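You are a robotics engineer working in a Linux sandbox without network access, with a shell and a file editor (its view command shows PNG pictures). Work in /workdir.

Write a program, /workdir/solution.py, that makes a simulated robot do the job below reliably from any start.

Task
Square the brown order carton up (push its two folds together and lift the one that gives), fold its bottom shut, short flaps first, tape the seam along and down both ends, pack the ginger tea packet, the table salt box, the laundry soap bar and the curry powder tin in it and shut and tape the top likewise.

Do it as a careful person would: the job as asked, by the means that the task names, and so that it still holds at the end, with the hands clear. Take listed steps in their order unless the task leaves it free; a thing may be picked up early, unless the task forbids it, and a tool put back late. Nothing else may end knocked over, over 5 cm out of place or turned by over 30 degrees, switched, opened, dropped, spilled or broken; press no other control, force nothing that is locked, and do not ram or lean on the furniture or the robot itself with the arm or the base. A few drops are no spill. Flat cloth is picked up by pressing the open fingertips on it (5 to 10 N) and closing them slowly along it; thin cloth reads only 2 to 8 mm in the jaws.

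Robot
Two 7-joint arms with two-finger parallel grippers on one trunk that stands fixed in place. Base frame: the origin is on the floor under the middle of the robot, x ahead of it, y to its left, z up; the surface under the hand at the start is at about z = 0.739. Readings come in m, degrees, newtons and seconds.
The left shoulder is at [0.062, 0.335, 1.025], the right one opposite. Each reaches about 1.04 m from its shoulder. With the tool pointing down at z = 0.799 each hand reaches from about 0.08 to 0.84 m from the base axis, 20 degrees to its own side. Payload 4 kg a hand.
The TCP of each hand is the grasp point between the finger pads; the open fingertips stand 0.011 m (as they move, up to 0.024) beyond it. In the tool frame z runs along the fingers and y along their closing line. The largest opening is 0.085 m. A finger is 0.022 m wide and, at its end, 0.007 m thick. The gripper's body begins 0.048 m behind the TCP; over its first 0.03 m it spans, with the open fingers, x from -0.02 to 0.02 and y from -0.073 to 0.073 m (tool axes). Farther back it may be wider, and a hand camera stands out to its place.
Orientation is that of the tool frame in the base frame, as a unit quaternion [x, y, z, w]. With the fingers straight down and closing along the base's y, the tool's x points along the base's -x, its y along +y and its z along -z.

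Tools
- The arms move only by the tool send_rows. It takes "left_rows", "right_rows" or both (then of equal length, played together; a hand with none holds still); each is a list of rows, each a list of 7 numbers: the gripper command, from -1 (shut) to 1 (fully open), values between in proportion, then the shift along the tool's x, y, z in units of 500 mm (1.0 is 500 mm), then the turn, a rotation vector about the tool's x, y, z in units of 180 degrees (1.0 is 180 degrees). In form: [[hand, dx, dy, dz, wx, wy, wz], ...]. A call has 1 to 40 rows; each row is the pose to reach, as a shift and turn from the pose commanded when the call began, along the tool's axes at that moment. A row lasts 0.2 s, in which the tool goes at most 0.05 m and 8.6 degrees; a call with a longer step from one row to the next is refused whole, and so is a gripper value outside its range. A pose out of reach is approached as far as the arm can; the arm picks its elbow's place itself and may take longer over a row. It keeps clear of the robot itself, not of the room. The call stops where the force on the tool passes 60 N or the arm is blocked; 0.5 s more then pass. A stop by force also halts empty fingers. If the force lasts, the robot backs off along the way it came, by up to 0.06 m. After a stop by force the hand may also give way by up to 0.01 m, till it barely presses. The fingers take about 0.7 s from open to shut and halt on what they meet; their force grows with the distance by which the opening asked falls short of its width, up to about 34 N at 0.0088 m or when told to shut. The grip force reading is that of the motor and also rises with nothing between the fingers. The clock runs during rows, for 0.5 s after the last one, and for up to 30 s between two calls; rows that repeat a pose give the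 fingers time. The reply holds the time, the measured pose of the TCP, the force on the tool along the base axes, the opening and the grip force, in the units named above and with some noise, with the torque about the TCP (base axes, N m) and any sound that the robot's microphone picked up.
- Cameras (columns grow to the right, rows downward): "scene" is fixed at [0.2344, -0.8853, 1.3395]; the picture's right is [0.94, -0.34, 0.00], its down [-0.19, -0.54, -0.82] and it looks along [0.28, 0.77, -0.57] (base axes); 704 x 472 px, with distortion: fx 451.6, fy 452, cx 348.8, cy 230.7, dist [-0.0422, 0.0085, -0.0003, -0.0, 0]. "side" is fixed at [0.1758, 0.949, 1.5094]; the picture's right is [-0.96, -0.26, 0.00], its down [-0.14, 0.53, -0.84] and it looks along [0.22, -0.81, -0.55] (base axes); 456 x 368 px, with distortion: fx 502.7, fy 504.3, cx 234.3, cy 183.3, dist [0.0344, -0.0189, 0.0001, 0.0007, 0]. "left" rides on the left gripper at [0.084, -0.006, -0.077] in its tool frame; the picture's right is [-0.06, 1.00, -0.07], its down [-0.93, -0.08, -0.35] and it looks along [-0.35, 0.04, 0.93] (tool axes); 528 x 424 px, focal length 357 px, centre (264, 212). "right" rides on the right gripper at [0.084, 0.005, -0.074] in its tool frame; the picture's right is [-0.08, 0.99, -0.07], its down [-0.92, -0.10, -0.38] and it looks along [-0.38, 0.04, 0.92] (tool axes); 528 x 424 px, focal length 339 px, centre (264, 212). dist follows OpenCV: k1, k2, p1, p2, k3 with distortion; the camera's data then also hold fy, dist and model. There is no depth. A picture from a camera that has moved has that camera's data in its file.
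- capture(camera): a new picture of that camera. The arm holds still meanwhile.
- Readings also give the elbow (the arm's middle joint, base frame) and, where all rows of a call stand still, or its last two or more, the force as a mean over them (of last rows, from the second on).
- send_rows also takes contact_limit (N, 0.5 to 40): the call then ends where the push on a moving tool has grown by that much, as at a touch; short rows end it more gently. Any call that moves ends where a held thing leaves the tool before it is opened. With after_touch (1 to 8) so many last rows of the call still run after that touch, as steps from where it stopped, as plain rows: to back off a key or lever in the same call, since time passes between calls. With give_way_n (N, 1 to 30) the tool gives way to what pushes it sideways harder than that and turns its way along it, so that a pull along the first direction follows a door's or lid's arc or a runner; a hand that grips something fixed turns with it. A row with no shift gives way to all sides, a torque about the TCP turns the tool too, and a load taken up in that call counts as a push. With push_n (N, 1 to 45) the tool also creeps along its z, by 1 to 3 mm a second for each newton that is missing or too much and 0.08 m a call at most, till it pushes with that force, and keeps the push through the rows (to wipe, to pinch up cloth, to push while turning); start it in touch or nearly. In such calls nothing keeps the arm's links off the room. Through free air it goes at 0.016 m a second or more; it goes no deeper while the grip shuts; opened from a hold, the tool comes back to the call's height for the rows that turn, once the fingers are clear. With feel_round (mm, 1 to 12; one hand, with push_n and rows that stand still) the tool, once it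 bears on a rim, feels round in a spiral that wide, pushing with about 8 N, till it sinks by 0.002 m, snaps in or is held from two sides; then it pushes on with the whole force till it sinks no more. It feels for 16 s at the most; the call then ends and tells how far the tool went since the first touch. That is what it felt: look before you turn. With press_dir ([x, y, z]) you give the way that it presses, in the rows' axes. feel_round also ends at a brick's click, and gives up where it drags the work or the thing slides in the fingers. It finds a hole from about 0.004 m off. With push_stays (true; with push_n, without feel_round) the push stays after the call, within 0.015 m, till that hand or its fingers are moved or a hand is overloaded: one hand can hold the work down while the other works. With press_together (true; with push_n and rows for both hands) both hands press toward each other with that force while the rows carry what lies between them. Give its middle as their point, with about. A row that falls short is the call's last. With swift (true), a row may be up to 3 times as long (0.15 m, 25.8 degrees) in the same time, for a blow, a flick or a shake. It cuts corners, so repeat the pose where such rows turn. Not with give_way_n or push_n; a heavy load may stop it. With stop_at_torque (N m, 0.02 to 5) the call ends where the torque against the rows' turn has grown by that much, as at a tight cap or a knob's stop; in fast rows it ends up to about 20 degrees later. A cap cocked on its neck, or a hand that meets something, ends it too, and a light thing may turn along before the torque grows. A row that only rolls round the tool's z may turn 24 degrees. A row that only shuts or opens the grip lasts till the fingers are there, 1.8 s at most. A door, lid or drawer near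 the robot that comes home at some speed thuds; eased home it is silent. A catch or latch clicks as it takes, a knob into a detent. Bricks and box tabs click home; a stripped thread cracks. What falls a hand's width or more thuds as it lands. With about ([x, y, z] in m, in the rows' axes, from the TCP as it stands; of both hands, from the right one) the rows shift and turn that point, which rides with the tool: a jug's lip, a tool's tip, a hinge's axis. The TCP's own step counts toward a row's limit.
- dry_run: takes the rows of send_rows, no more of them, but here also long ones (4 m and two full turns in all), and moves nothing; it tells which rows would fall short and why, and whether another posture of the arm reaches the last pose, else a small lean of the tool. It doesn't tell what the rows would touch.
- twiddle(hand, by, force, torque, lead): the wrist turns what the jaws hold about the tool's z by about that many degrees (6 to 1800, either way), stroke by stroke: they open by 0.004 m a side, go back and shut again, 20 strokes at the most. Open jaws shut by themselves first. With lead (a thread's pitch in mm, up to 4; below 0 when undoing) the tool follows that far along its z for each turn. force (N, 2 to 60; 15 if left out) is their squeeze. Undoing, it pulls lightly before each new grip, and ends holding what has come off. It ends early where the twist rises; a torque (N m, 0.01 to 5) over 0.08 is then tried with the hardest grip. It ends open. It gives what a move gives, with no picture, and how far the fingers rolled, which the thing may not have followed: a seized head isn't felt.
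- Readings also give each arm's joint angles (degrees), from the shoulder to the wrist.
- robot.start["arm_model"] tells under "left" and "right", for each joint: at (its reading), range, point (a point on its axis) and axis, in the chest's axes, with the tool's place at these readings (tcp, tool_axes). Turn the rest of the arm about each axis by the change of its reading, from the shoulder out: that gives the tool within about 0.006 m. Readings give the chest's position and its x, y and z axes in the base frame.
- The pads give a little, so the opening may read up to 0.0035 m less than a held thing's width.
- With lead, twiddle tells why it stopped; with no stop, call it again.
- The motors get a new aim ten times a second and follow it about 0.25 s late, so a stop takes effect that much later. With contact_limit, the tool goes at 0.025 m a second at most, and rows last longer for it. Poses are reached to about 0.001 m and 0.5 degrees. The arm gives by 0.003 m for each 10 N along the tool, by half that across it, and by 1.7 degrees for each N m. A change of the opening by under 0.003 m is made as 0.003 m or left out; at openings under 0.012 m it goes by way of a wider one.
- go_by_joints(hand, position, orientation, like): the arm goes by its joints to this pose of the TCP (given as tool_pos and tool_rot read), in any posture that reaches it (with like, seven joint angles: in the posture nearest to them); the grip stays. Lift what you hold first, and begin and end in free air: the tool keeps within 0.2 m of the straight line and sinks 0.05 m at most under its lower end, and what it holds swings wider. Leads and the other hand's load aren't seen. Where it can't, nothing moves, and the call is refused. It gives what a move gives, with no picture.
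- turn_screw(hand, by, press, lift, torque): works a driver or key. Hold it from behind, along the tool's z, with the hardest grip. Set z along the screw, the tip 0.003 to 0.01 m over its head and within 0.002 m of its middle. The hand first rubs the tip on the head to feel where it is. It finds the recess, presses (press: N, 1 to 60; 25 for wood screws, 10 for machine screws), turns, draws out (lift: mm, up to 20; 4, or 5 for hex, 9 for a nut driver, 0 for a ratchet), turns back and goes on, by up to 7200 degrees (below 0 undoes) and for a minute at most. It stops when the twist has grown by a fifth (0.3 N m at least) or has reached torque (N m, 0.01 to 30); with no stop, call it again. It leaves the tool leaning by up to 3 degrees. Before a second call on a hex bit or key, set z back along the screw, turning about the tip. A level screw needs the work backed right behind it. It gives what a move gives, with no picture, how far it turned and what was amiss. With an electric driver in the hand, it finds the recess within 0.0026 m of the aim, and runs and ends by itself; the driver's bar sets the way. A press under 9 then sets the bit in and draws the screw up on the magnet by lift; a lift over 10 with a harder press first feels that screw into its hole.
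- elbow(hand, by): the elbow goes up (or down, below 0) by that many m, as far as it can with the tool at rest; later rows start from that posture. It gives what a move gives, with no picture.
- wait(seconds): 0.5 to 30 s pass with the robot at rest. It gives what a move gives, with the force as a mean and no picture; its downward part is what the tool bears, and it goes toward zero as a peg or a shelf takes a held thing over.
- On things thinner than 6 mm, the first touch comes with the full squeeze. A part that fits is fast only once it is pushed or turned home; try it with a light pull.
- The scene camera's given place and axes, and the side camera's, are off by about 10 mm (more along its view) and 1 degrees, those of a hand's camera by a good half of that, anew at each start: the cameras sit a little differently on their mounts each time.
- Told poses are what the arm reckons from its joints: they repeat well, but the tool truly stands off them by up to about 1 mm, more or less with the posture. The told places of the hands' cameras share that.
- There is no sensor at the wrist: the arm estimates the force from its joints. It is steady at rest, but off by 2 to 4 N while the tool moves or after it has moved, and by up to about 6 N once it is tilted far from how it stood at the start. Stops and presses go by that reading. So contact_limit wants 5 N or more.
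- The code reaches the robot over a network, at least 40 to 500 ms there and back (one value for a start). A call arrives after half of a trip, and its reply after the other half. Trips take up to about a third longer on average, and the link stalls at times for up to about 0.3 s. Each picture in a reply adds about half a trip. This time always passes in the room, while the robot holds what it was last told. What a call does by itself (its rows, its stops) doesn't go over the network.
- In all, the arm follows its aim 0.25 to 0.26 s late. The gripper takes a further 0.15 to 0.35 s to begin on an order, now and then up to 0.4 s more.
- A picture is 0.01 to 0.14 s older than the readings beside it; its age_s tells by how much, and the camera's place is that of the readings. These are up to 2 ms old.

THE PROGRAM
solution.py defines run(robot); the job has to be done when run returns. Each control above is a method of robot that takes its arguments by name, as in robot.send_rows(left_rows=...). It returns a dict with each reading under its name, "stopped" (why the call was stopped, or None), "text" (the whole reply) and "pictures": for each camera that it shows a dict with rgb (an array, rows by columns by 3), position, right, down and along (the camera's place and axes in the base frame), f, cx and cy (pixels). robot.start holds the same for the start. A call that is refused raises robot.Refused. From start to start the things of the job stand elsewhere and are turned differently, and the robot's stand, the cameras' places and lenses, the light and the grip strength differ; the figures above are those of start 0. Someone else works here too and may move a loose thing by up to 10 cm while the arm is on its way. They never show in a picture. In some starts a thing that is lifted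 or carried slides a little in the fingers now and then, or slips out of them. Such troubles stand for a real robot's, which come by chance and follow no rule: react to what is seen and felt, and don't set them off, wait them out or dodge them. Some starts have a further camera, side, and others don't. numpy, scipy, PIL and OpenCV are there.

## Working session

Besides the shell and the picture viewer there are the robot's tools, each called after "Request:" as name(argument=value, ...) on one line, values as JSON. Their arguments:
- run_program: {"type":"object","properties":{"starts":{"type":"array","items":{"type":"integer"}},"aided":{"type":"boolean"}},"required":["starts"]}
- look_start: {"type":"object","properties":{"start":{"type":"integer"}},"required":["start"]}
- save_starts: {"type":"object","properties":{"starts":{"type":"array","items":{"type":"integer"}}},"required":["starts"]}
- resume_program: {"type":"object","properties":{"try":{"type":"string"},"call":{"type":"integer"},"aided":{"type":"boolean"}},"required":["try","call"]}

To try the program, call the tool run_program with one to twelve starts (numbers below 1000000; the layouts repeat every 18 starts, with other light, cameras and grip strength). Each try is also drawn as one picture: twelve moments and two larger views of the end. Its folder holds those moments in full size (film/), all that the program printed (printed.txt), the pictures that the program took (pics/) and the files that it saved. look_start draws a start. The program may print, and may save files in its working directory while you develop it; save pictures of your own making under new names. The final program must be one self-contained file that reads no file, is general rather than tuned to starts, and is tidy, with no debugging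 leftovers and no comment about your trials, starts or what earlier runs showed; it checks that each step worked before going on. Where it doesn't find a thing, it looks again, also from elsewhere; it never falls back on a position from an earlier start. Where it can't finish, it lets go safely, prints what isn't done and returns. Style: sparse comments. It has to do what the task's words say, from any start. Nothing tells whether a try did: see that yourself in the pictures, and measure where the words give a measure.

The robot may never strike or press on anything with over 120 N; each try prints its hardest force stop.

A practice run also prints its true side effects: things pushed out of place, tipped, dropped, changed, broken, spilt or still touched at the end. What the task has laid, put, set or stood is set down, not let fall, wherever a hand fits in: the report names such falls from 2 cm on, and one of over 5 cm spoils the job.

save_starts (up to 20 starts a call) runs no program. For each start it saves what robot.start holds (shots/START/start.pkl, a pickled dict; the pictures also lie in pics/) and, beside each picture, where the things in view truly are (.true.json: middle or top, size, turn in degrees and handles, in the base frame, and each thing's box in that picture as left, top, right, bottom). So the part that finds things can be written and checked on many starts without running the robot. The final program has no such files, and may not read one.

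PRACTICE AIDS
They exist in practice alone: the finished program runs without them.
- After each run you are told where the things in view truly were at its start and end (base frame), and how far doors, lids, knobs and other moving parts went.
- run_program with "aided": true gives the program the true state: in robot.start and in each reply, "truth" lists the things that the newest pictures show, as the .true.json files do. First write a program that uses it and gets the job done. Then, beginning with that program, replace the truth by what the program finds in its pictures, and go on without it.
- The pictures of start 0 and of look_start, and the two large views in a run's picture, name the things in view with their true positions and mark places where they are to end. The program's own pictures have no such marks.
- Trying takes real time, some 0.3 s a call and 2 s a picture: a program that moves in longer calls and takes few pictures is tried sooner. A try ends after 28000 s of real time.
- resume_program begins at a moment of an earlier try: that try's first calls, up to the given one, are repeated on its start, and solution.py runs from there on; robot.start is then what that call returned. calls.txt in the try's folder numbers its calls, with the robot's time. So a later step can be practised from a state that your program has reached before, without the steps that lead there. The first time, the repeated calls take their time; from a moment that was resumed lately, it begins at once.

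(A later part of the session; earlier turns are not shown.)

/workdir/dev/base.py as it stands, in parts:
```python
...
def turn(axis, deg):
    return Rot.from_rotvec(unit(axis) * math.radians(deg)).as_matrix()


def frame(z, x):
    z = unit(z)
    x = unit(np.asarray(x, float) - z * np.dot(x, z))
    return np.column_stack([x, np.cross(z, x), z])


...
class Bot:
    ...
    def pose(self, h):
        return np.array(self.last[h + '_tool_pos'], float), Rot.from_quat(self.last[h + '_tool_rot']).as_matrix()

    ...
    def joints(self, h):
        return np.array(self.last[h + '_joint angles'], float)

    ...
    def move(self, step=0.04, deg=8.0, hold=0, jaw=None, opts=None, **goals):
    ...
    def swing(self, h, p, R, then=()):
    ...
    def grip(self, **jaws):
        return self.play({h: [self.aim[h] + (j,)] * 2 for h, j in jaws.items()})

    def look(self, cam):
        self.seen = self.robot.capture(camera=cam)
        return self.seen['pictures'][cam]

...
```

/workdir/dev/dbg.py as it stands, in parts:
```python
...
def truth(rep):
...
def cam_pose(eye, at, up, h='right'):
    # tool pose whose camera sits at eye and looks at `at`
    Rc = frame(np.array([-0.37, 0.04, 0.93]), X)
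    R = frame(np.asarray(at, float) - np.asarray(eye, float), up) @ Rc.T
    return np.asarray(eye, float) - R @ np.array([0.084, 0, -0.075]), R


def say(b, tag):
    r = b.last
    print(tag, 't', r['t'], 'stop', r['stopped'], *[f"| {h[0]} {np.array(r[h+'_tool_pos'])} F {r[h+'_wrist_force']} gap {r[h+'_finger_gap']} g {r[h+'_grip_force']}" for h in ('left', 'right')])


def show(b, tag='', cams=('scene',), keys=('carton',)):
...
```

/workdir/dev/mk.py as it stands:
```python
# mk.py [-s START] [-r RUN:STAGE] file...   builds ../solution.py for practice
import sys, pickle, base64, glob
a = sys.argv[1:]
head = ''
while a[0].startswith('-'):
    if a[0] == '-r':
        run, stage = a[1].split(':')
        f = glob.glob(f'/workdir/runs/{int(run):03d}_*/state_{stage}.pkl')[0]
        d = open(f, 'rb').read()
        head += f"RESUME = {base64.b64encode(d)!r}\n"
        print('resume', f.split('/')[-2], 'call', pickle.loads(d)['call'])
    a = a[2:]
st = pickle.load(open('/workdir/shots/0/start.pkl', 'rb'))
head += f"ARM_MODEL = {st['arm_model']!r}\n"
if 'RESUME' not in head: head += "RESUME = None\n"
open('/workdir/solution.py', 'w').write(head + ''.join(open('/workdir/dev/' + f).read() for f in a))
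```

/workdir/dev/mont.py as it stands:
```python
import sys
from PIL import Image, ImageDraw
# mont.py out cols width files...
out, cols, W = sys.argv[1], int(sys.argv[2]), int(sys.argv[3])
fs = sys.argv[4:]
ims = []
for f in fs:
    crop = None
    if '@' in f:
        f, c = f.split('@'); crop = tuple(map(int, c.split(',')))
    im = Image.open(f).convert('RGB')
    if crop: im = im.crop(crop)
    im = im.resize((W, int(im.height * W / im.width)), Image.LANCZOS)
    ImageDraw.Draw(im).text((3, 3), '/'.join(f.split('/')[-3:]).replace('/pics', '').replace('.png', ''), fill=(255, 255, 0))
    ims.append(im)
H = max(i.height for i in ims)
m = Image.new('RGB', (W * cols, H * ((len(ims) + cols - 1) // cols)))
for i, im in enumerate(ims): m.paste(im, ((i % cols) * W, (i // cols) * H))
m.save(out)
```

Request:
resume_program(try="006_start17", call=15, aided=true)

```text
start 17: the program ran to its end; ended at 67 s after 8 calls; force stops 0; side effects: none; picture: runs/007_start17/film.png
truly, at the start (base frame, m): brown order carton middle [0.515, 0.007, 0.746], turned -71.0 degrees; ginger tea packet middle [0.343, 0.229, 0.762], turned 49.0 degrees; brown order carton inside top [0.473, -0.008, 0.822], turned -71.0 degrees; table salt box middle [0.285, 0.405, 0.764], turned -116.0 degrees; laundry soap bar middle [0.591, 0.37, 0.761], turned 117.0 degrees; curry powder tin middle [0.476, 0.312, 0.765], turned -131.0 degrees; brown order carton back bottom flap middle [0.48, -0.164, 0.755], turned to 0.0 degrees (shut 90.0, open 0.0); brown order carton front bottom flap middle [0.431, -0.023, 0.746], turned to 0.0 degrees (shut 90.0, open 0.0); brown order carton left bottom flap middle [0.425, 0.007, 0.752], turned to 0.0 degrees (shut 90.0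, open 0.0); brown order carton back wall middle [0.564, -0.135, 0.755], turned to 178.0 degrees (shut 90.0, open 0.0); brown order carton right bottom flap middle [0.494, -0.191, 0.748], turned to -0.0 degrees (shut 90.0, open 0.0); brown order carton left wall middle [0.505, 0.035, 0.752], turned to 2.0 degrees (shut 90.0, open 0.0); brown order carton right wall middle [0.574, -0.164, 0.748], turned to 2.0 degrees (shut 90.0, open 0.0); brown order carton back top flap middle [0.648, -0.106, 0.755], turned to 0.0 degrees (shut 90.0, open 0.0); brown order carton left top flap middle [0.585, 0.063, 0.752], turned to 0.0 degrees (shut 90.0, open 0.0); brown order carton front top flap middle [0.599, 0.036, 0.746], turned to 0.0 degrees (shut 90.0, open 0.0)
truly, at the end (base frame, m): brown order carton middle [0.518, -0.01, 0.746], turned -74.0 degrees; ginger tea packet middle [0.343, 0.229, 0.762], turned 49.0 degrees; brown order carton inside top [0.475, -0.022, 0.822], turned -74.0 degrees; table salt box middle [0.285, 0.405, 0.764], turned -116.0 degrees; laundry soap bar middle [0.591, 0.37, 0.761], turned 117.0 degrees; curry powder tin middle [0.476, 0.312, 0.765], turned -131.0 degrees; brown order carton back wall middle [0.553, -0.129, 0.833], turned to 146.1 degrees (shut 90.0, open 0.0); brown order carton back top flap middle [0.638, -0.104, 0.833], turned to 0.0 degrees (shut 90.0, open 0.0); brown order carton back bottom flap middle [0.468, -0.154, 0.833], turned to 0.0 degrees (shut 90.0, open 0.0); brown order carton right wall middle [0.565, -0.171, 0.788], turned to 33.9 degrees (shut 90.0, open 0.0); brown order carton right top flap middle [0.647, -0.147, 0.788], turned to -0.0 degrees (shut 90.0, open 0.0); brown order carton left wall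 middle [0.505, 0.032, 0.791], turned to 33.9 degrees (shut 90.0, open 0.0); brown order carton right bottom flap middle [0.484, -0.195, 0.788], turned to -0.0 degrees (shut 90.0, open 0.0); brown order carton left bottom flap middle [0.424, 0.008, 0.791], turned to 0.0 degrees (shut 90.0, open 0.0); brown order carton left top flap middle [0.587, 0.056, 0.791], turned to 0.0 degrees (shut 90.0, open 0.0); brown order carton front bottom flap middle [0.432, -0.035, 0.746], turned to 1.0 degrees (shut 90.0, open 0.0)
truly, parts that move: brown order carton back bottom flap turns from 90 (shut) to 0 (open) degrees: 0 at the start, 0 to 0 on the way, 0 at the end; brown order carton front bottom flap turns from 90 (shut) to 0 (open) degrees: 0 at the start, 0 to 1 on the way, 1 at the end; brown order carton left bottom flap turns from 90 (shut) to 0 (open) degrees: 0 at the start, 0 to 0 on the way, 0 at the end; brown order carton back wall turns from 90 (shut) to 0 (open) degrees: 178 at the start, 87.1 to 178 on the way, 146.1 at the end; brown order carton right bottom flap turns from 90 (shut) to 0 (open) degrees: -0 at the start, -0 to -0 on the way, -0 at the end; brown order carton left wall turns from 90 (shut) to 0 (open) degrees: 2 at the start, 2 to 92.9 on the way, 33.9 at the end; brown order carton right wall turns from 90 (shut) to 0 (open) degrees: 2 at the start, 2 to 92.9 on the way, 33.9 at the end; brown order carton back top flap turns from 90 (shut) to 0 (open) degrees: 0 at the start, 0 to 0 on the way, 0 at the end
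dict_keys(['stopped', 'text', 't', 'left_tool_pos', 'left_tool_rot', 'left_wrist_force', 'left_mean force', 'left_moment', 'left_finger_gap', 'left_grip_force', 'left_joint angles', 'left_elbow', 'right_tool_pos', 'right_tool_rot', 'right_wrist_force', 'right_mean force', 'right_moment', 'right_finger_gap', 'right_grip_force', 'right_joint angles', 'right_elbow', "left joints allow a turn about the tool's z of", "right joints allow a turn about the tool's z of", 'chest position', 'chest axes', 'truth', 'pictures', 'arm_model'])
off R t 32.0 stop None | l [0.4732 0.1253 0.77  ] F [1.0, 0.5, -0.4] gap 0.0504 g 0.1 | r [ 0.5838 -0.1926  1.0012] F [-0.5, -1.7, -1.4] gap 0.0516 g 0.1
 [ [0.518, -0.01, 0.746] y-74.0 t0] lw:33.9 lbf:0.0 ltf:0.0 fbf:1.0 ftf:1.2 bw:146.1 btf:0.0 bbf:0.0 rw:33.9 rtf:-0.0 
 [ [0.518, -0.01, 0.746] y-74.0 t0] bw:146.1 btf:0.0 bbf:0.0 rw:33.9 rtf:-0.0 lw:33.9 rbf:-0.0 lbf:0.0 ltf:0.0 fbf:1.0 
 [ [0.518, -0.01, 0.746] y-74.0 t0] bw:146.1 btf:0.0 bbf:0.0 rw:33.9 rtf:-0.0 lw:33.9 rbf:-0.0 lbf:0.0 ltf:0.0 fbf:1.0 
 [ [0.518, -0.01, 0.746] y-74.0 t0] bw:146.1 btf:0.0 bbf:0.0 rw:33.9 rtf:-0.0 lw:33.9 rbf:-0.0 lbf:0.0 ltf:0.0 fbf:1.0
```

```bash
cd /workdir/dev && cat > e4.py <<'EOF'


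def run(robot):
    b = Bot(robot)
    u = -turn(Z, -71) @ X
    o = np.array([0.515, 0.007, 0.744])
    def tipR(s, h):
        R = frame(-Z, -u)
        return o + u * s + Z * h - R[:, 2] * 0.0212 + R[:, 0] * 0.011, R
    b.aim['right'] = (tipR(-0.1006, 0.135)[0], tipR(0, 0)[1])
    b.jaw = dict(left=0.05, right=0.05)
    arc = lambda a, e, d0, d1: [tipR(-0.1006 - 0.152 * math.cos(t), 0.15 * math.sin(t) + d) for t, d in zip(np.radians(np.linspace(a, e, 8)), np.linspace(d0, d1, 8))]
    p, R = b.pose('left')
    b.move(left=[(p + u * 0.03, R), (p + Z * 0.1 + u * 0.08, R), (np.array([0.3, 0.35, 1.0]), R)], hold=2)
    say(b, 'off L')
    show(b)
    for a, e, d0, d1 in [(90, 110, -0.012, -0.008), (110, 130, -0.008, -0.005), (130, 150, -0.005, -0.003), (150, 135, -0.003, 0), (135, 120, 0, 0.0), (120, 105, 0, 0.0), (105, 90, 0, 0.002), (90, 75, 0.002, 0.004)]:
        b.move(right=arc(a, e, d0, d1), hold=3)
        print(e, b.last['stopped'], b.pose('right')[0], b.last['right_mean force'] if 'right_mean force' in b.last else None)
        show(b)
    p, R = b.pose('right')
    b.move(right=[(p + Z * 0.01 - u * 0.01, R), (p + Z * 0.1 - u * 0.1, R)], hold=2)
    show(b)
    robot.wait(seconds=20)
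    show(b)
EOF
python3 mk.py base.py kin.py dbg.py e4.py
```

```text
(no output)
```

Request:
resume_program(try="006_start17", call=15, aided=true)

```text
start 17: the program ran to its end; ended at 81 s after 22 calls; force stops 2, the hardest at 64 N; side effects: none; picture: runs/008_start17/film.png
truly, at the start (base frame, m): brown order carton middle [0.515, 0.007, 0.746], turned -71.0 degrees; ginger tea packet middle [0.343, 0.229, 0.762], turned 49.0 degrees; brown order carton inside top [0.473, -0.008, 0.822], turned -71.0 degrees; table salt box middle [0.285, 0.405, 0.764], turned -116.0 degrees; laundry soap bar middle [0.591, 0.37, 0.761], turned 117.0 degrees; curry powder tin middle [0.476, 0.312, 0.765], turned -131.0 degrees; brown order carton back bottom flap middle [0.48, -0.164, 0.755], turned to 0.0 degrees (shut 90.0, open 0.0); brown order carton front bottom flap middle [0.431, -0.023, 0.746], turned to 0.0 degrees (shut 90.0, open 0.0); brown order carton left bottom flap middle [0.425, 0.007, 0.752], turned to 0.0 degrees (shut 90.0, open 0.0); brown order carton back wall middle [0.564, -0.135, 0.755], turned to 178.0 degrees (shut 90.0, open 0.0); brown order carton right bottom flap middle [0.494, -0.191, 0.748], turned to -0.0 degrees (shut 90.0, open 0.0); brown order carton left wall middle [0.505, 0.035, 0.752], turned to 2.0 degrees (shut 90.0, open 0.0); brown order carton right wall middle [0.574, -0.164, 0.748], turned to 2.0 degrees (shut 90.0, open 0.0); brown order carton back top flap middle [0.648, -0.106, 0.755], turned to 0.0 degrees (shut 90.0, open 0.0); brown order carton left top flap middle [0.585, 0.063, 0.752], turned to 0.0 degrees (shut 90.0, open 0.0); brown order carton front top flap middle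 [0.599, 0.036, 0.746], turned to 0.0 degrees (shut 90.0, open 0.0)
truly, at the end (base frame, m): brown order carton middle [0.518, 0.002, 0.746], turned -71.0 degrees; ginger tea packet middle [0.343, 0.229, 0.762], turned 49.0 degrees; table salt box middle [0.285, 0.405, 0.764], turned -116.0 degrees; laundry soap bar middle [0.591, 0.37, 0.761], turned 117.0 degrees; curry powder tin middle [0.476, 0.312, 0.765], turned -131.0 degrees; brown order carton right wall middle [0.557, -0.114, 0.821], turned to 77.8 degrees (shut 90.0, open 0.0); brown order carton right bottom flap middle [0.477, -0.142, 0.82], turned to -0.0 degrees (shut 90.0, open 0.0); brown order carton right top flap middle [0.638, -0.087, 0.82], turned to -0.0 degrees (shut 90.0, open 0.0); brown order carton back wall middle [0.528, -0.028, 0.896], turned to 102.2 degrees (shut 90.0, open 0.0); brown order carton back bottom flap middle [0.444, -0.057, 0.896], turned to 0.0 degrees (shut 90.0, open 0.0); brown order carton back top flap middle [0.612, 0.001, 0.896], turned to 0.0 degrees (shut 90.0, open 0.0); red tape gun middle [0.643, -0.382, 0.773], turned -13.0 degrees; brown order carton left bottom flap middle [0.408, 0.061, 0.821], turned to 0.0 degrees (shut 90.0, open 0.0); brown order carton left wall middle [0.488, 0.088, 0.821], turned to 77.8 degrees (shut 90.0, open 0.0); brown order carton front bottom flap middle [0.434, -0.027, 0.746], turned to 0.1 degrees (shut 90.0, open 0.0); brown order carton front top flap middle [0.602, 0.031, 0.746], turned to 0.1 degrees (shut 90.0, open 0.0)
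truly, parts that move: brown order carton back bottom flap turns from 90 (shut) to 0 (open) degrees: 0 at the start, 0 to 0 on the way, 0 at the end; brown order carton front bottom flap turns from 90 (shut) to 0 (open) degrees: 0 at the start, 0 to 0.1 on the way, 0.1 at the end; brown order carton left bottom flap turns from 90 (shut) to 0 (open) degrees: 0 at the start, 0 to 0 on the way, 0 at the end; brown order carton back wall turns from 90 (shut) to 0 (open) degrees: 178 at the start, 45 to 178 on the way, 102.2 at the end; brown order carton right bottom flap turns from 90 (shut) to 0 (open) degrees: -0 at the start, -0 to -0 on the way, -0 at the end; brown order carton left wall turns from 90 (shut) to 0 (open) degrees: 2 at the start, 2 to 135 on the way, 77.8 at the end; brown order carton right wall turns from 90 (shut) to 0 (open) degrees: 2 at the start, 2 to 135 on the way, 77.8 at the end; brown order carton back top flap turns from 90 (shut) to 0 (open) degrees: 0 at the start, 0 to 0 on the way, 0 at the end
off L t 34.0 stop None | l [0.3015 0.3475 0.9984] F [1.2, 0.3, 1.0] gap 0.0504 g 0.1 | r [ 0.5522 -0.0977  0.9175] F [-4.8, -1.9, 25.9] gap 0.0516 g 8.0
 [ [0.514, 0.013, 0.746] y-70.0 t0] rw:89.8 bw:90.2 rbf:-0.0 rtf:-0.0 bbf:0.0 btf:0.0 fbf:0.0 ftf:0.0 lw:89.8 lbf:0.0 ltf:0.0 
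110 None [ 0.533  -0.044   0.9079] [-4.31, 2.42, 13.85]
 [ [0.514, 0.013, 0.746] y-70.0 t0] rw:112.2 bw:67.8 rbf:-0.0 rtf:-0.0 bbf:0.0 btf:0.0 fbf:0.0 ftf:0.0 lw:112.2 lbf:0.0 ltf:0.0 
130 stopped in row 11 (right hand): the held thing left the tool; the commanded pose is now the measured one [ 0.5198 -0.0054  0.8771] [-1.67, -1.13, 0.08]
 [ [0.516, 0.004, 0.746] y-71.0 t0] rw:135.0 bw:45.0 rtf:-0.0 rbf:-0.0 btf:0.0 bbf:0.0 ftf:0.0 fbf:0.1 lw:135.0 ltf:0.0 lbf:0.0 
150 stopped in row 9 (right hand): the force on the tool passed its limit at 63 N (the readings are from after the stop); the commanded pose is now the measured one [0.5203 0.0141 0.877 ] None
 [ [0.517, 0.024, 0.746] y-71.0 t0] rw:135.0 bw:45.0 rbf:-0.0 rtf:-0.0 bbf:0.0 btf:0.0 fbf:0.1 ftf:0.1 lw:135.0 lbf:0.0 
135 stopped in row 4 (right hand): the force on the tool passed its limit at 64 N (the readings are from after the stop); the commanded pose is now the measured one [0.52   0.0148 0.8771] None
 [ [0.517, 0.024, 0.746] y-71.0 t0] rw:135.0 bw:45.0 rbf:-0.0 rtf:-0.0 bbf:0.0 btf:0.0 fbf:0.1 ftf:0.1 lw:135.0 lbf:0.0 
120 None [ 0.5267 -0.0263  0.8928] [0.11, -0.52, -0.92]
 [ [0.518, 0.002, 0.746] y-71.0 t0] rw:125.5 bw:54.5 rbf:-0.0 rtf:-0.0 bbf:0.0 btf:0.0 fbf:0.1 ftf:0.1 lw:125.5 lbf:0.0 ltf:0.0 
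105 None [ 0.5385 -0.0609  0.9107] [-0.22, 0.9, 2.9]
 [ [0.518, 0.002, 0.746] y-71.0 t0] rw:109.9 bw:70.1 rbf:-0.0 rtf:-0.0 bbf:0.0 btf:0.0 fbf:0.1 ftf:0.1 lw:109.9 lbf:0.0 ltf:0.0 
90 None [ 0.5514 -0.0993  0.918 ] [-1.05, -0.14, 6.85]
 [ [0.518, 0.002, 0.746] y-71.0 t0] rw:94.1 bw:85.9 rbf:-0.0 rtf:-0.0 bbf:0.0 btf:0.0 fbf:0.1 ftf:0.1 lw:94.1 lbf:0.0 ltf:0.0 
75 None [ 0.5648 -0.1378  0.9149] [-0.62, -2.67, 6.15]
 [ [0.518, 0.002, 0.746] y-71.0 t0] rw:78.4 bw:101.6 rbf:-0.0 rtf:-0.0 bbf:0.0 btf:0.0 fbf:0.1 ftf:0.1 lw:78.4 lbf:0.0 ltf:0.0 
 [ [0.518, 0.002, 0.746] y-71.0 t0] rw:77.8 rbf:-0.0 rtf:-0.0 bw:102.2 bbf:0.0 btf:0.0 lbf:0.0 lw:77.8 fbf:0.1 ftf:0.1 
 [ [0.518, 0.002, 0.746] y-71.0 t0] rw:77.8 rbf:-0.0 rtf:-0.0 bw:102.2 bbf:0.0 btf:0.0 lbf:0.0 lw:77.8 fbf:0.1 ftf:0.1
```

```bash
cd /workdir; cut -c1-130 runs/008*/printed.txt | head -12
```

```text
off L t 34.0 stop None | l [0.3015 0.3475 0.9984] F [1.2, 0.3, 1.0] gap 0.0504 g 0.1 | r [ 0.5522 -0.0977  0.9175] F [-4.8, -1.9, 
 [ [0.514, 0.013, 0.746] y-70.0 t0] rw:89.8 bw:90.2 rbf:-0.0 rtf:-0.0 bbf:0.0 btf:0.0 fbf:0.0 ftf:0.0 lw:89.8 lbf:0.0 ltf:0.0 
110 None [ 0.533  -0.044   0.9079] [-4.31, 2.42, 13.85]
 [ [0.514, 0.013, 0.746] y-70.0 t0] rw:112.2 bw:67.8 rbf:-0.0 rtf:-0.0 bbf:0.0 btf:0.0 fbf:0.0 ftf:0.0 lw:112.2 lbf:0.0 ltf:0.0 
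130 stopped in row 11 (right hand): the held thing left the tool; the commanded pose is now the measured one [ 0.5198 -0.0054  0.8
 [ [0.516, 0.004, 0.746] y-71.0 t0] rw:135.0 bw:45.0 rtf:-0.0 rbf:-0.0 btf:0.0 bbf:0.0 ftf:0.0 fbf:0.1 lw:135.0 ltf:0.0 lbf:0.0 
150 stopped in row 9 (right hand): the force on the tool passed its limit at 63 N (the readings are from after the stop); the comm
 [ [0.517, 0.024, 0.746] y-71.0 t0] rw:135.0 bw:45.0 rbf:-0.0 rtf:-0.0 bbf:0.0 btf:0.0 fbf:0.1 ftf:0.1 lw:135.0 lbf:0.0 
135 stopped in row 4 (right hand): the force on the tool passed its limit at 64 N (the readings are from after the stop); the comm
 [ [0.517, 0.024, 0.746] y-71.0 t0] rw:135.0 bw:45.0 rbf:-0.0 rtf:-0.0 bbf:0.0 btf:0.0 fbf:0.1 ftf:0.1 lw:135.0 lbf:0.0 
120 None [ 0.5267 -0.0263  0.8928] [0.11, -0.52, -0.92]
 [ [0.518, 0.002, 0.746] y-71.0 t0] rw:125.5 bw:54.5 rbf:-0.0 rtf:-0.0 bbf:0.0 btf:0.0 fbf:0.1 ftf:0.1 lw:125.5 lbf:0.0 ltf:0.0 
```

```bash
cd /workdir/dev
cat > gun0.py <<'EOF'


ROLLER = np.array([0.1415, -0.050, 0.0])
ALPHA = math.radians(45)
R_GT = frame([math.cos(ALPHA), 0, -math.sin(ALPHA)], Z)
P_GT = np.array([-0.047, -0.018, 0.0]) - 0.005 * R_GT[:, 2]


def hand_on(o, G):
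    return o + G @ P_GT, G @ R_GT


def gun_at(P, t, tilt):
    a = math.radians(tilt)
    gx = -(Z * math.cos(a) + t * math.sin(a))
    gy = -(t * math.cos(a) - Z * math.sin(a))
    G = np.column_stack([gx, gy, np.cross(gx, gy)])
    return hand_on(P - G @ ROLLER, G)
EOF
cat > e5.py <<'EOF'


def run(robot):
    b = Bot(robot)
    z0 = 0.744
    o, G = np.array([0.643, -0.382, 0.773]), turn(Z, -13)
    p, R = hand_on(o, G)
    u = -turn(Z, -71) @ X
    v = np.cross(u, Z)
    t = -v
    P0 = np.array([0.564, -0.135, 0.757]) + v * 0.07 + u * 0.03
    b.move(right=b.swing('right', p + Z * 0.15, R), left=b.swing('left', *cam_pose(P0 + u * 0.25 + Z * 0.12 - v * 0.03, P0 + Z * 0.04 - v * 0.04, Z)), jaw=dict(right=0.05))
    print(b.joints('left'), b.joints('right'))
    b.look('right')
    b.move(right=[(p + Z * 0.04, R), (p, R)], step=0.02, hold=1)
    b.look('right')
    b.grip(right=0)
    say(b, 'grip')
    b.look('right')
    b.move(right=(p + Z * 0.15, R), step=0.02, hold=3)
    say(b, 'lift'); print(b.last['right_moment'])
    b.look('right')
    show(b, keys=('gun',))
    b.move(right=b.swing('right', *gun_at(P0 + Z * 0.1, t, 10)), hold=2)
    say(b, 'over'); print(b.joints('right'))
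    b.move(right=gun_at(P0 + Z * 0.03, t, 10), hold=3)
    say(b, 'low'); print(b.last['right_moment'])
    b.look('right'); b.look('left')
    print(truth(b.seen))
    b.move(right=gun_at(P0 - Z * 0.01, t, 10), opts=dict(contact_limit=8))
    say(b, 'touch'); print(gun_at(P0 + Z * 0.012, t, 10)[0])
    b.look('left')
    h = b.pose('right')[0][2] - gun_at(P0, t, 10)[0][2] - 0.003
    for s in (0.02, 0.05, 0.1):
        b.move(right=gun_at(P0 + Z * h + t * s, t, 10), step=0.008)
        say(b, f'pull {s}')
        print(b.last['text'].split('chest axes')[-1][60:])
        b.look('left')
    show(b)
EOF
python3 mk.py base.py kin.py dbg.py gun0.py e5.py
```

```text
(no output)
```

Request:
run_program(starts=[17], aided=true)

```text
start 17: the program ran to its end; ended at 34 s after 22 calls; force stops 0; side effects: order tape gun is still touched; order curry is still touched; picture: runs/009_start17/film.png
truly, at the start (base frame, m): brown order carton middle [0.515, 0.007, 0.746], turned -71.0 degrees; ginger tea packet middle [0.343, 0.229, 0.762], turned 49.0 degrees; brown order carton inside top [0.473, -0.008, 0.822], turned -71.0 degrees; table salt box middle [0.285, 0.405, 0.764], turned -116.0 degrees; laundry soap bar middle [0.591, 0.37, 0.761], turned 117.0 degrees; curry powder tin middle [0.476, 0.312, 0.765], turned -131.0 degrees; brown order carton back bottom flap middle [0.48, -0.164, 0.755], turned to 0.0 degrees (shut 90.0, open 0.0); brown order carton front bottom flap middle [0.431, -0.023, 0.746], turned to 0.0 degrees (shut 90.0, open 0.0); brown order carton left bottom flap middle [0.425, 0.007, 0.752], turned to 0.0 degrees (shut 90.0, open 0.0); brown order carton back wall middle [0.564, -0.135, 0.755], turned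 to 178.0 degrees (shut 90.0, open 0.0); brown order carton right bottom flap middle [0.494, -0.191, 0.748], turned to -0.0 degrees (shut 90.0, open 0.0); brown order carton left wall middle [0.505, 0.035, 0.752], turned to 2.0 degrees (shut 90.0, open 0.0); brown order carton right wall middle [0.574, -0.164, 0.748], turned to 2.0 degrees (shut 90.0, open 0.0); brown order carton back top flap middle [0.648, -0.106, 0.755], turned to 0.0 degrees (shut 90.0, open 0.0); brown order carton left top flap middle [0.585, 0.063, 0.752], turned to 0.0 degrees (shut 90.0, open 0.0); brown order carton front top flap middle [0.599, 0.036, 0.746], turned to 0.0 degrees (shut 90.0, open 0.0)
truly, at the end (base frame, m): brown order carton middle [0.515, 0.007, 0.746], turned -71.0 degrees; ginger tea packet middle [0.343, 0.229, 0.762], turned 49.0 degrees; brown order carton inside top [0.473, -0.008, 0.823], turned -71.0 degrees; table salt box middle [0.285, 0.405, 0.764], turned -116.0 degrees; laundry soap bar middle [0.591, 0.37, 0.761], turned 117.0 degrees; curry powder tin middle [0.472, 0.297, 0.765], turned -127.0 degrees; red tape gun middle [0.55, -0.109, 0.917], turned 20.0 degrees; brown order carton left top flap middle [0.585, 0.063, 0.753], turned to 0.0 degrees (shut 90.0, open 0.0); brown order carton left wall middle [0.505, 0.035, 0.753], turned to 2.0 degrees (shut 90.0, open 0.0); brown order carton front top flap middle [0.599, 0.036, 0.746], turned to 0.1 degrees (shut 90.0, open 0.0); brown order carton left bottom flap middle [0.425, 0.007, 0.753], turned to 0.0 degrees (shut 90.0, open 0.0); brown order carton front bottom flap middle [0.431, -0.023, 0.746], turned to 0.0 degrees (shut 90.0, open 0.0); brown order carton back wall middle [0.564, -0.135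, 0.755], turned to 178.0 degrees (shut 90.0, open 0.0); brown order carton back bottom flap middle [0.48, -0.164, 0.755], turned to 0.0 degrees (shut 90.0, open 0.0); brown order carton right wall middle [0.574, -0.164, 0.748], turned to 2.0 degrees (shut 90.0, open 0.0); brown order carton right bottom flap middle [0.494, -0.191, 0.748], turned to -0.0 degrees (shut 90.0, open 0.0)
truly, parts that move: brown order carton back bottom flap turns from 90 (shut) to 0 (open) degrees: 0 at the start, 0 to 0 on the way, 0 at the end; brown order carton front bottom flap turns from 90 (shut) to 0 (open) degrees: 0 at the start, 0 to 0 on the way, 0 at the end; brown order carton left bottom flap turns from 90 (shut) to 0 (open) degrees: 0 at the start, 0 to 0 on the way, 0 at the end; brown order carton back wall turns from 90 (shut) to 0 (open) degrees: 178 at the start, 178 to 178 on the way, 178 at the end; brown order carton right bottom flap turns from 90 (shut) to 0 (open) degrees: -0 at the start, -0 to -0 on the way, -0 at the end; brown order carton left wall turns from 90 (shut) to 0 (open) degrees: 2 at the start, 2 to 2 on the way, 2 at the end; brown order carton right wall turns from 90 (shut) to 0 (open) degrees: 2 at the start, 2 to 2 on the way, 2 at the end; brown order carton back top flap turns from 90 (shut) to 0 (open) degrees: 0 at the start, 0 to 0.5 on the way, 0.5 at the end
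moves': 'turns', 'axis': [0.33, -0.94, 0.03], 'pivot': [0.461, 0.02, 0.752], 'now': 0.0, 'shut_open': [90.0, 0.0]}, 'brown order carton front bottom flap': {'name': 'brown order carton front bottom flap', 'centre': [0.431, -0.023, 0.746], 'handles': [[0.392, 0.0, 0.746]], 'moves': 'turns', 'axis': [-0.33, 0.94, 0.0], 'pivot': [0.467, -0.01, 0.746], 'now': 0.0, 'shut_open': [90.0, 0.0]}, 'brown order carton back top flap': {'name': 'brown order carton back top flap', 'centre': [0.648, -0.106, 0.755], 'handles': [[0.676, -0.096, 0.755]], 'moves': 'turns', 'axis': [-0.33, 0.94, 0.0], 'pivot': [0.612, -0.118, 0.755], 'now': 0.0, 'shut_open': [90.0, 0.0]}, 'brown order carton back wall': {'name': 'brown order carton back wall', 'centre': [0.564, -0.135, 0.755], 'moves': 'turns', 'axis': [-0.94, -0.33, 0.0], 'pivot': [0.599, -0.234, 0.753], 'now': 178.0, 'shut_open': [90.0, 0.0]}, 'brown order carton right top flap': {'name': 'brown order carton right top flap', 'centre': [0.654, -0.136, 0.748], 'handles': [[0.682, -0.126, 0.748]], 'moves': 'turns', 'axis': [0.33, -0.94, 0.03], 'pivot': [0.618, -0.148, 0.748], 'now': -0.0, 'shut_open': [90.0, 0.0]}, 'brown order carton right wall': {'name': 'brown order carton right wall', 'centre': [0.574, -0.164, 0.748], 'moves': 'turns', 'axis': [-0.94, -0.33, 0.0], 'pivot': [0.549, -0.093, 0.747], 'now': 2.0, 'shut_open': [90.0, 0.0]}}
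touch t 27.6 stop stopped in row 2 (right hand): the force on the tool changed by as much as was asked; the commanded pose now lies on the row's line, as far along as the tool got | l [0.5477 0.0855 0.8315] F [0.5, 0.5, -0.4] gap 0.0852 g 0.1 | r [ 0.6192 -0.0879  0.9633] F [-3.2, 0.8, -2.3] gap 0.022 g 40.4
[ 0.6198 -0.0878  0.9637]
pull 0.02 t 29.1 stop None | l [0.5475 0.0855 0.8314] F [0.5, 0.5, -0.4] gap 0.0852 g 0.0 | r [ 0.6021 -0.094   0.9635] F [-1.6, 0.1, 1.5] gap 0.022 g 40.9

hardest press of base, trunk or arm so far: 58 N
stops so far: 1
pull 0.05 t 30.8 stop None | l [0.5475 0.0856 0.8314] F [0.5, 0.6, -0.4] gap 0.0852 g 0.1 | r [ 0.5736 -0.1039  0.9634] F [-1.1, 0.1, 2.5] gap 0.022 g 40.7

hardest press of base, trunk or arm so far: 58 N
stops so far: 1
pull 0.1 t 33.1 stop None | l [0.5475 0.0856 0.8314] F [0.6, 0.5, -0.5] gap 0.0852 g 0.1 | r [ 0.5266 -0.1206  0.9635] F [-2.2, 0.0, 2.1] gap 0.022 g 40.6

hardest press of base, trunk or arm so far: 58 N
stops so far: 1
 [ [0.515, 0.007, 0.746] y-71.0 t0] ltf:0.0 lw:2.0 ftf:0.1 lbf:0.0 fbf:0.0 bw:178.0 bbf:0.0 rw:2.0 rbf:-0.0
```

```bash
cd /workdir; R=$(ls -d runs/* | tail -1); cut -c1-250 $R/printed.txt | head -12; python3 dev/mont.py v/a.png 4 480 $(ls $R/pics/*.png | grep -v 000_)
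```

```text
[  -9.2   75.5   -1.8  103.1  -95.5   90.8 -173.4] [ 35.2  20.   -1.7 100.1  34.4  60.3  45. ]
grip t 11.2 stop None | l [0.5477 0.0858 0.8312] F [1.1, -0.3, -0.1] gap 0.0852 g 0.0 | r [ 0.5898 -0.3886  0.7762] F [0.9, 0.0, -0.3] gap 0.022 g 40.4
lift t 14.3 stop None | l [0.5478 0.0857 0.8312] F [1.3, -0.4, -0.2] gap 0.0852 g 0.2 | r [ 0.5894 -0.388   0.9257] F [-0.6, -1.7, -5.3] gap 0.022 g 40.7
[0.28, 0.26, 0.09]
 [red tape gun [0.643, -0.382, 0.923] y-13.0 t0] 
over t 23.4 stop None | l [0.5477 0.0856 0.8313] F [0.9, -0.4, -0.3] gap 0.0852 g 0.1 | r [ 0.6198 -0.0879  1.0505] F [-3.5, 1.1, -5.5] gap 0.022 g 40.8
[  20.1   46.9   41.7   59.6  108.8 -102.   126.5]
low t 25.1 stop None | l [0.5478 0.0856 0.8313] F [1.0, 0.0, -0.1] gap 0.0852 g 0.0 | r [ 0.6195 -0.0875  0.9808] F [-2.3, 0.5, -5.9] gap 0.022 g 41.0
[0.02, -0.16, -0.28]
{'brown order carton': {'name': 'brown order carton', 'centre': [0.515, 0.007, 0.746], 'size': [0.21, 0.101, 0.004], 'yaw': -71.0, 'tilt': 0, 'foot_top_z': [0.744, 0.747]}, 'ginger tea packet': {'name': 'ginger tea packet', 'centre': [0.343, 0.229, 0
touch t 27.6 stop stopped in row 2 (right hand): the force on the tool changed by as much as was asked; the commanded pose now lies on the row's line, as far along as the tool got | l [0.5477 0.0855 0.8315] F [0.5, 0.5, -0.4] gap 0.0852 g 0.1 | r [ 0
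[ 0.6198 -0.0878  0.9637]
```

View /workdir/v/a.png

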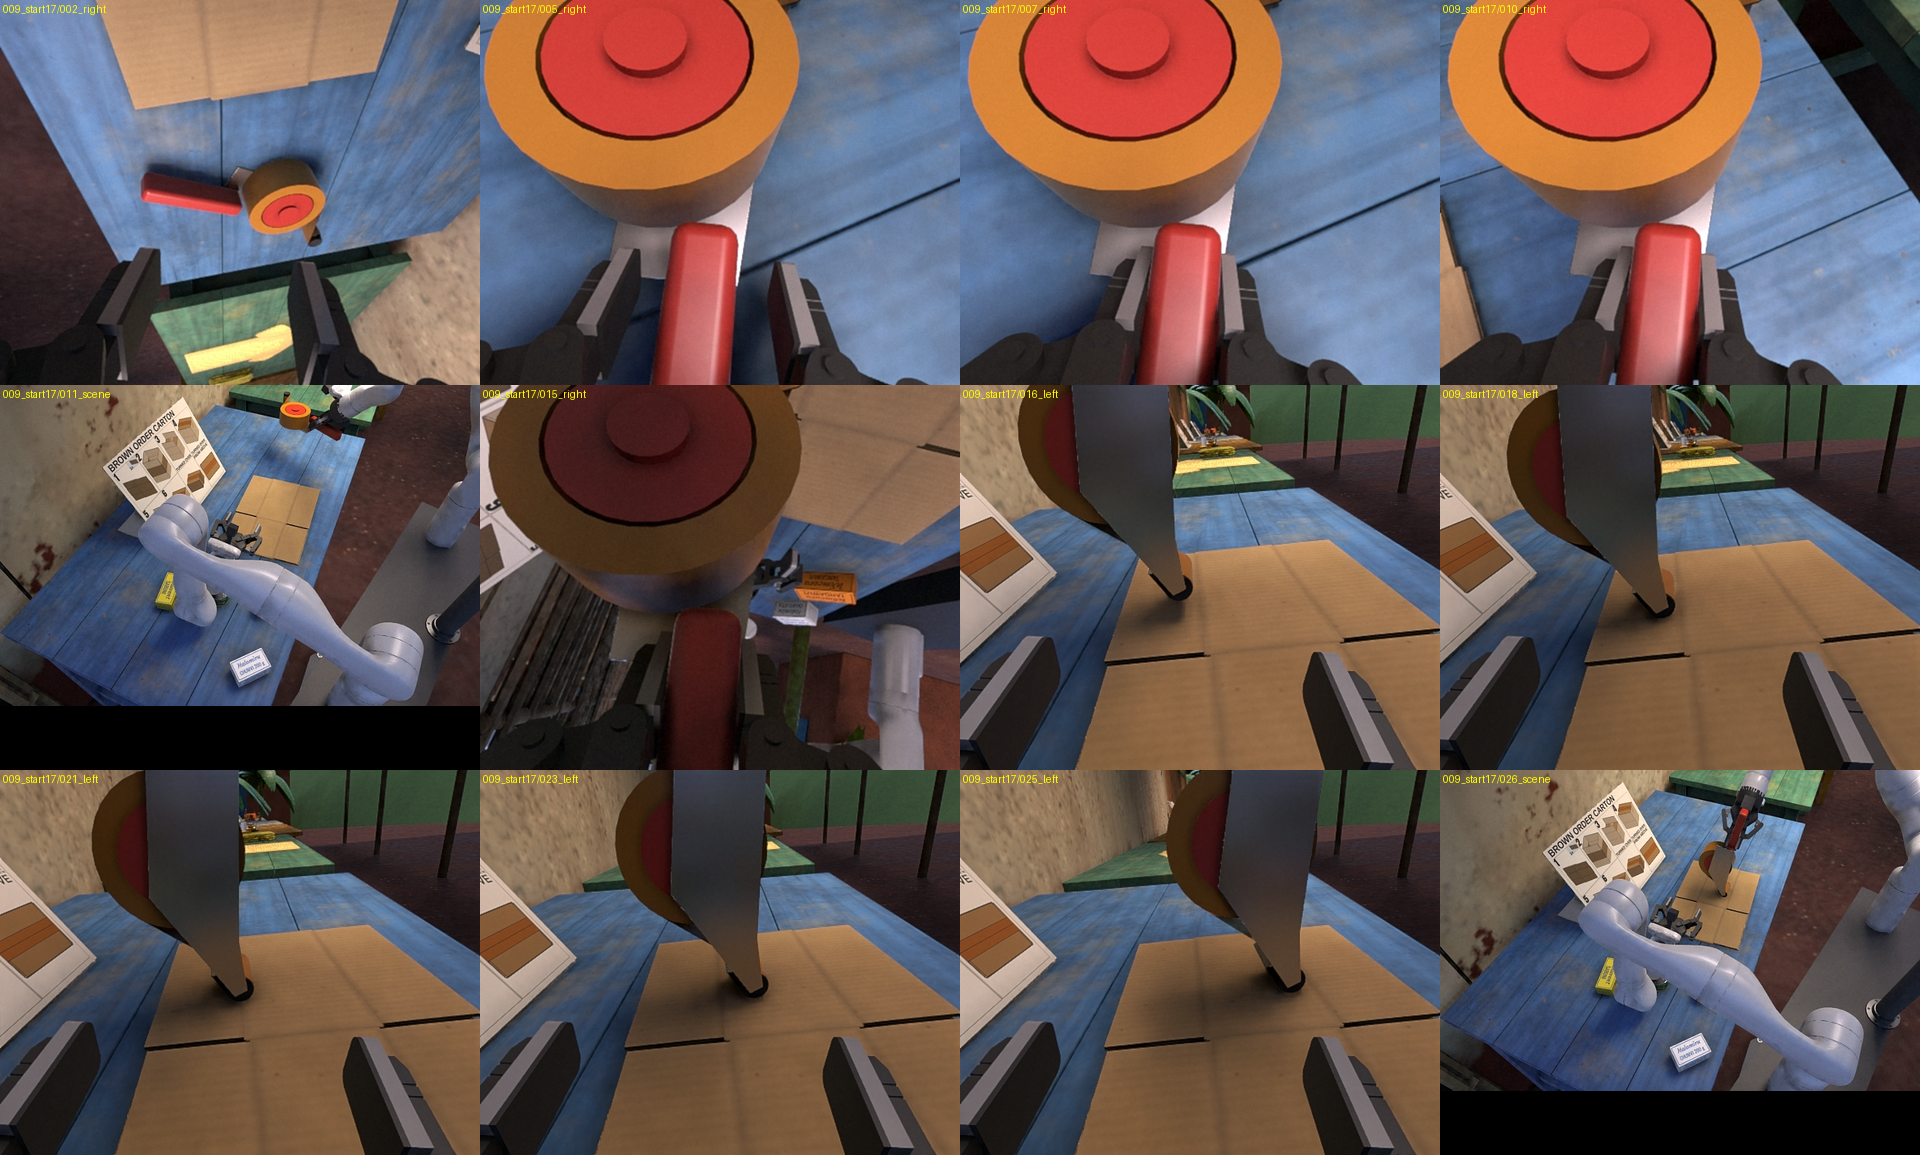

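```bash
cd /workdir; R=runs/009_start17/pics; python3 dev/mont.py v/a.png 3 600 $R/016_left.png@140,150,290,270 $R/021_left.png@170,170,320,290 $R/025_left.png@250,160,400,280
```

```text
(no output)
```

View /workdir/v/a.png

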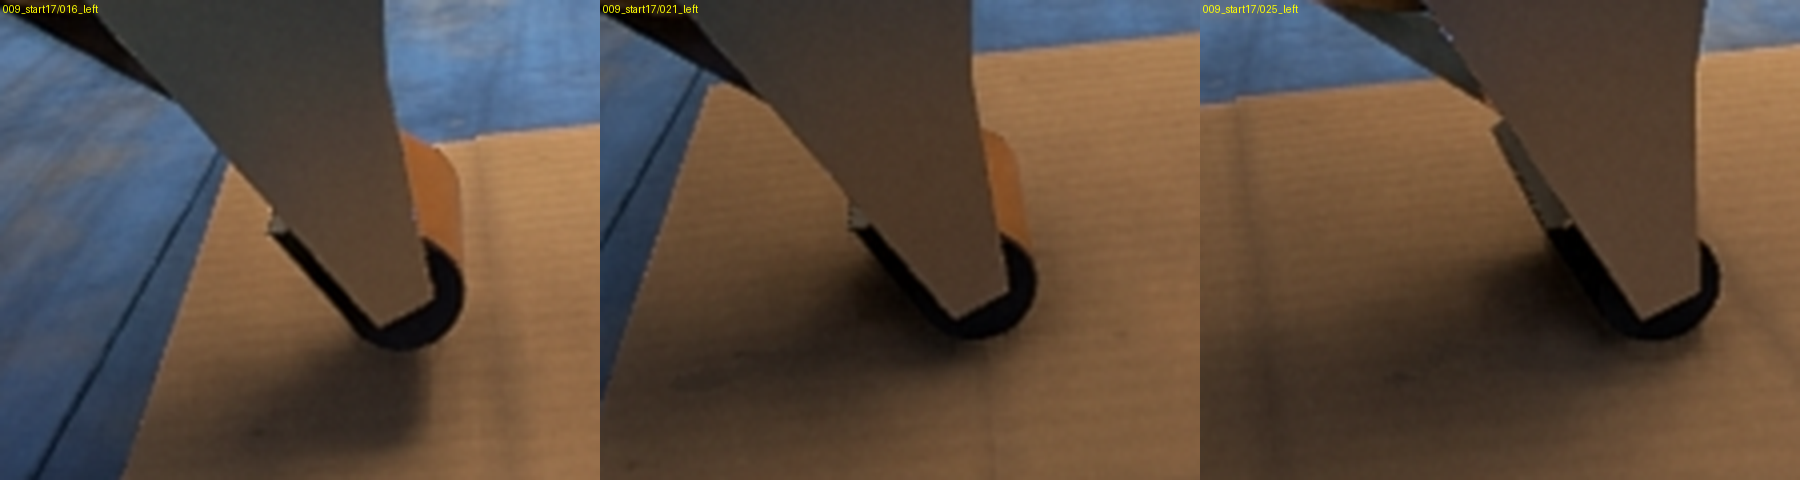

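```bash
cd /workdir/dev && cat ../runs/009_start17/calls.txt | tr '\n' ';'; cat > e6.py <<'EOF'


def run(robot):
    b = Bot(robot)
    b.jaw['right'] = 0
    u = -turn(Z, -71) @ X
    v = np.cross(u, Z)
    t = -v
    P0 = np.array([0.564, -0.135, 0.757]) + v * 0.07 + u * 0.03
    for tilt, dz in [(10, 0.012), (40, 0.006), (-20, 0.008), (-38, 0.008)]:
        b.move(right=gun_at(P0 + Z * 0.04, t, tilt), hold=1)
        say(b, f'tilt {tilt}')
        b.move(right=gun_at(P0 - Z * 0.01, t, tilt), opts=dict(contact_limit=6))
        h = b.pose('right')[0][2] - gun_at(P0, t, tilt)[0][2] - dz
        b.move(right=gun_at(P0 + Z * h, t, tilt), hold=4)
        say(b, f'press {h}')
        b.move(right=gun_at(P0 + Z * h + t * 0.07, t, tilt), step=0.008)
        say(b, f'pull')
        b.move(right=gun_at(P0 + Z * 0.03 + t * 0.08, t, tilt), step=0.008)
        say(b, f'up')
        b.look('left')
EOF
python3 mk.py base.py kin.py dbg.py gun0.py e6.py
```

```text
1 4.5 s send_rows;2 4.7 s capture;3 9.3 s send_rows;4 9.4 s capture;5 11.2 s send_rows;6 11.4 s capture;7 14.3 s send_rows;8 14.5 s capture;9 14.8 s capture;10 23.4 s send_rows;11 25.1 s send_rows;12 25.2 s capture;13 25.5 s capture;14 27.6 s send_rows;15 27.7 s capture;16 29.1 s send_rows;17 29.3 s capture;18 30.8 s send_rows;19 31.0 s capture;20 33.1 s send_rows;21 33.3 s capture;22 33.6 s capture;
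```

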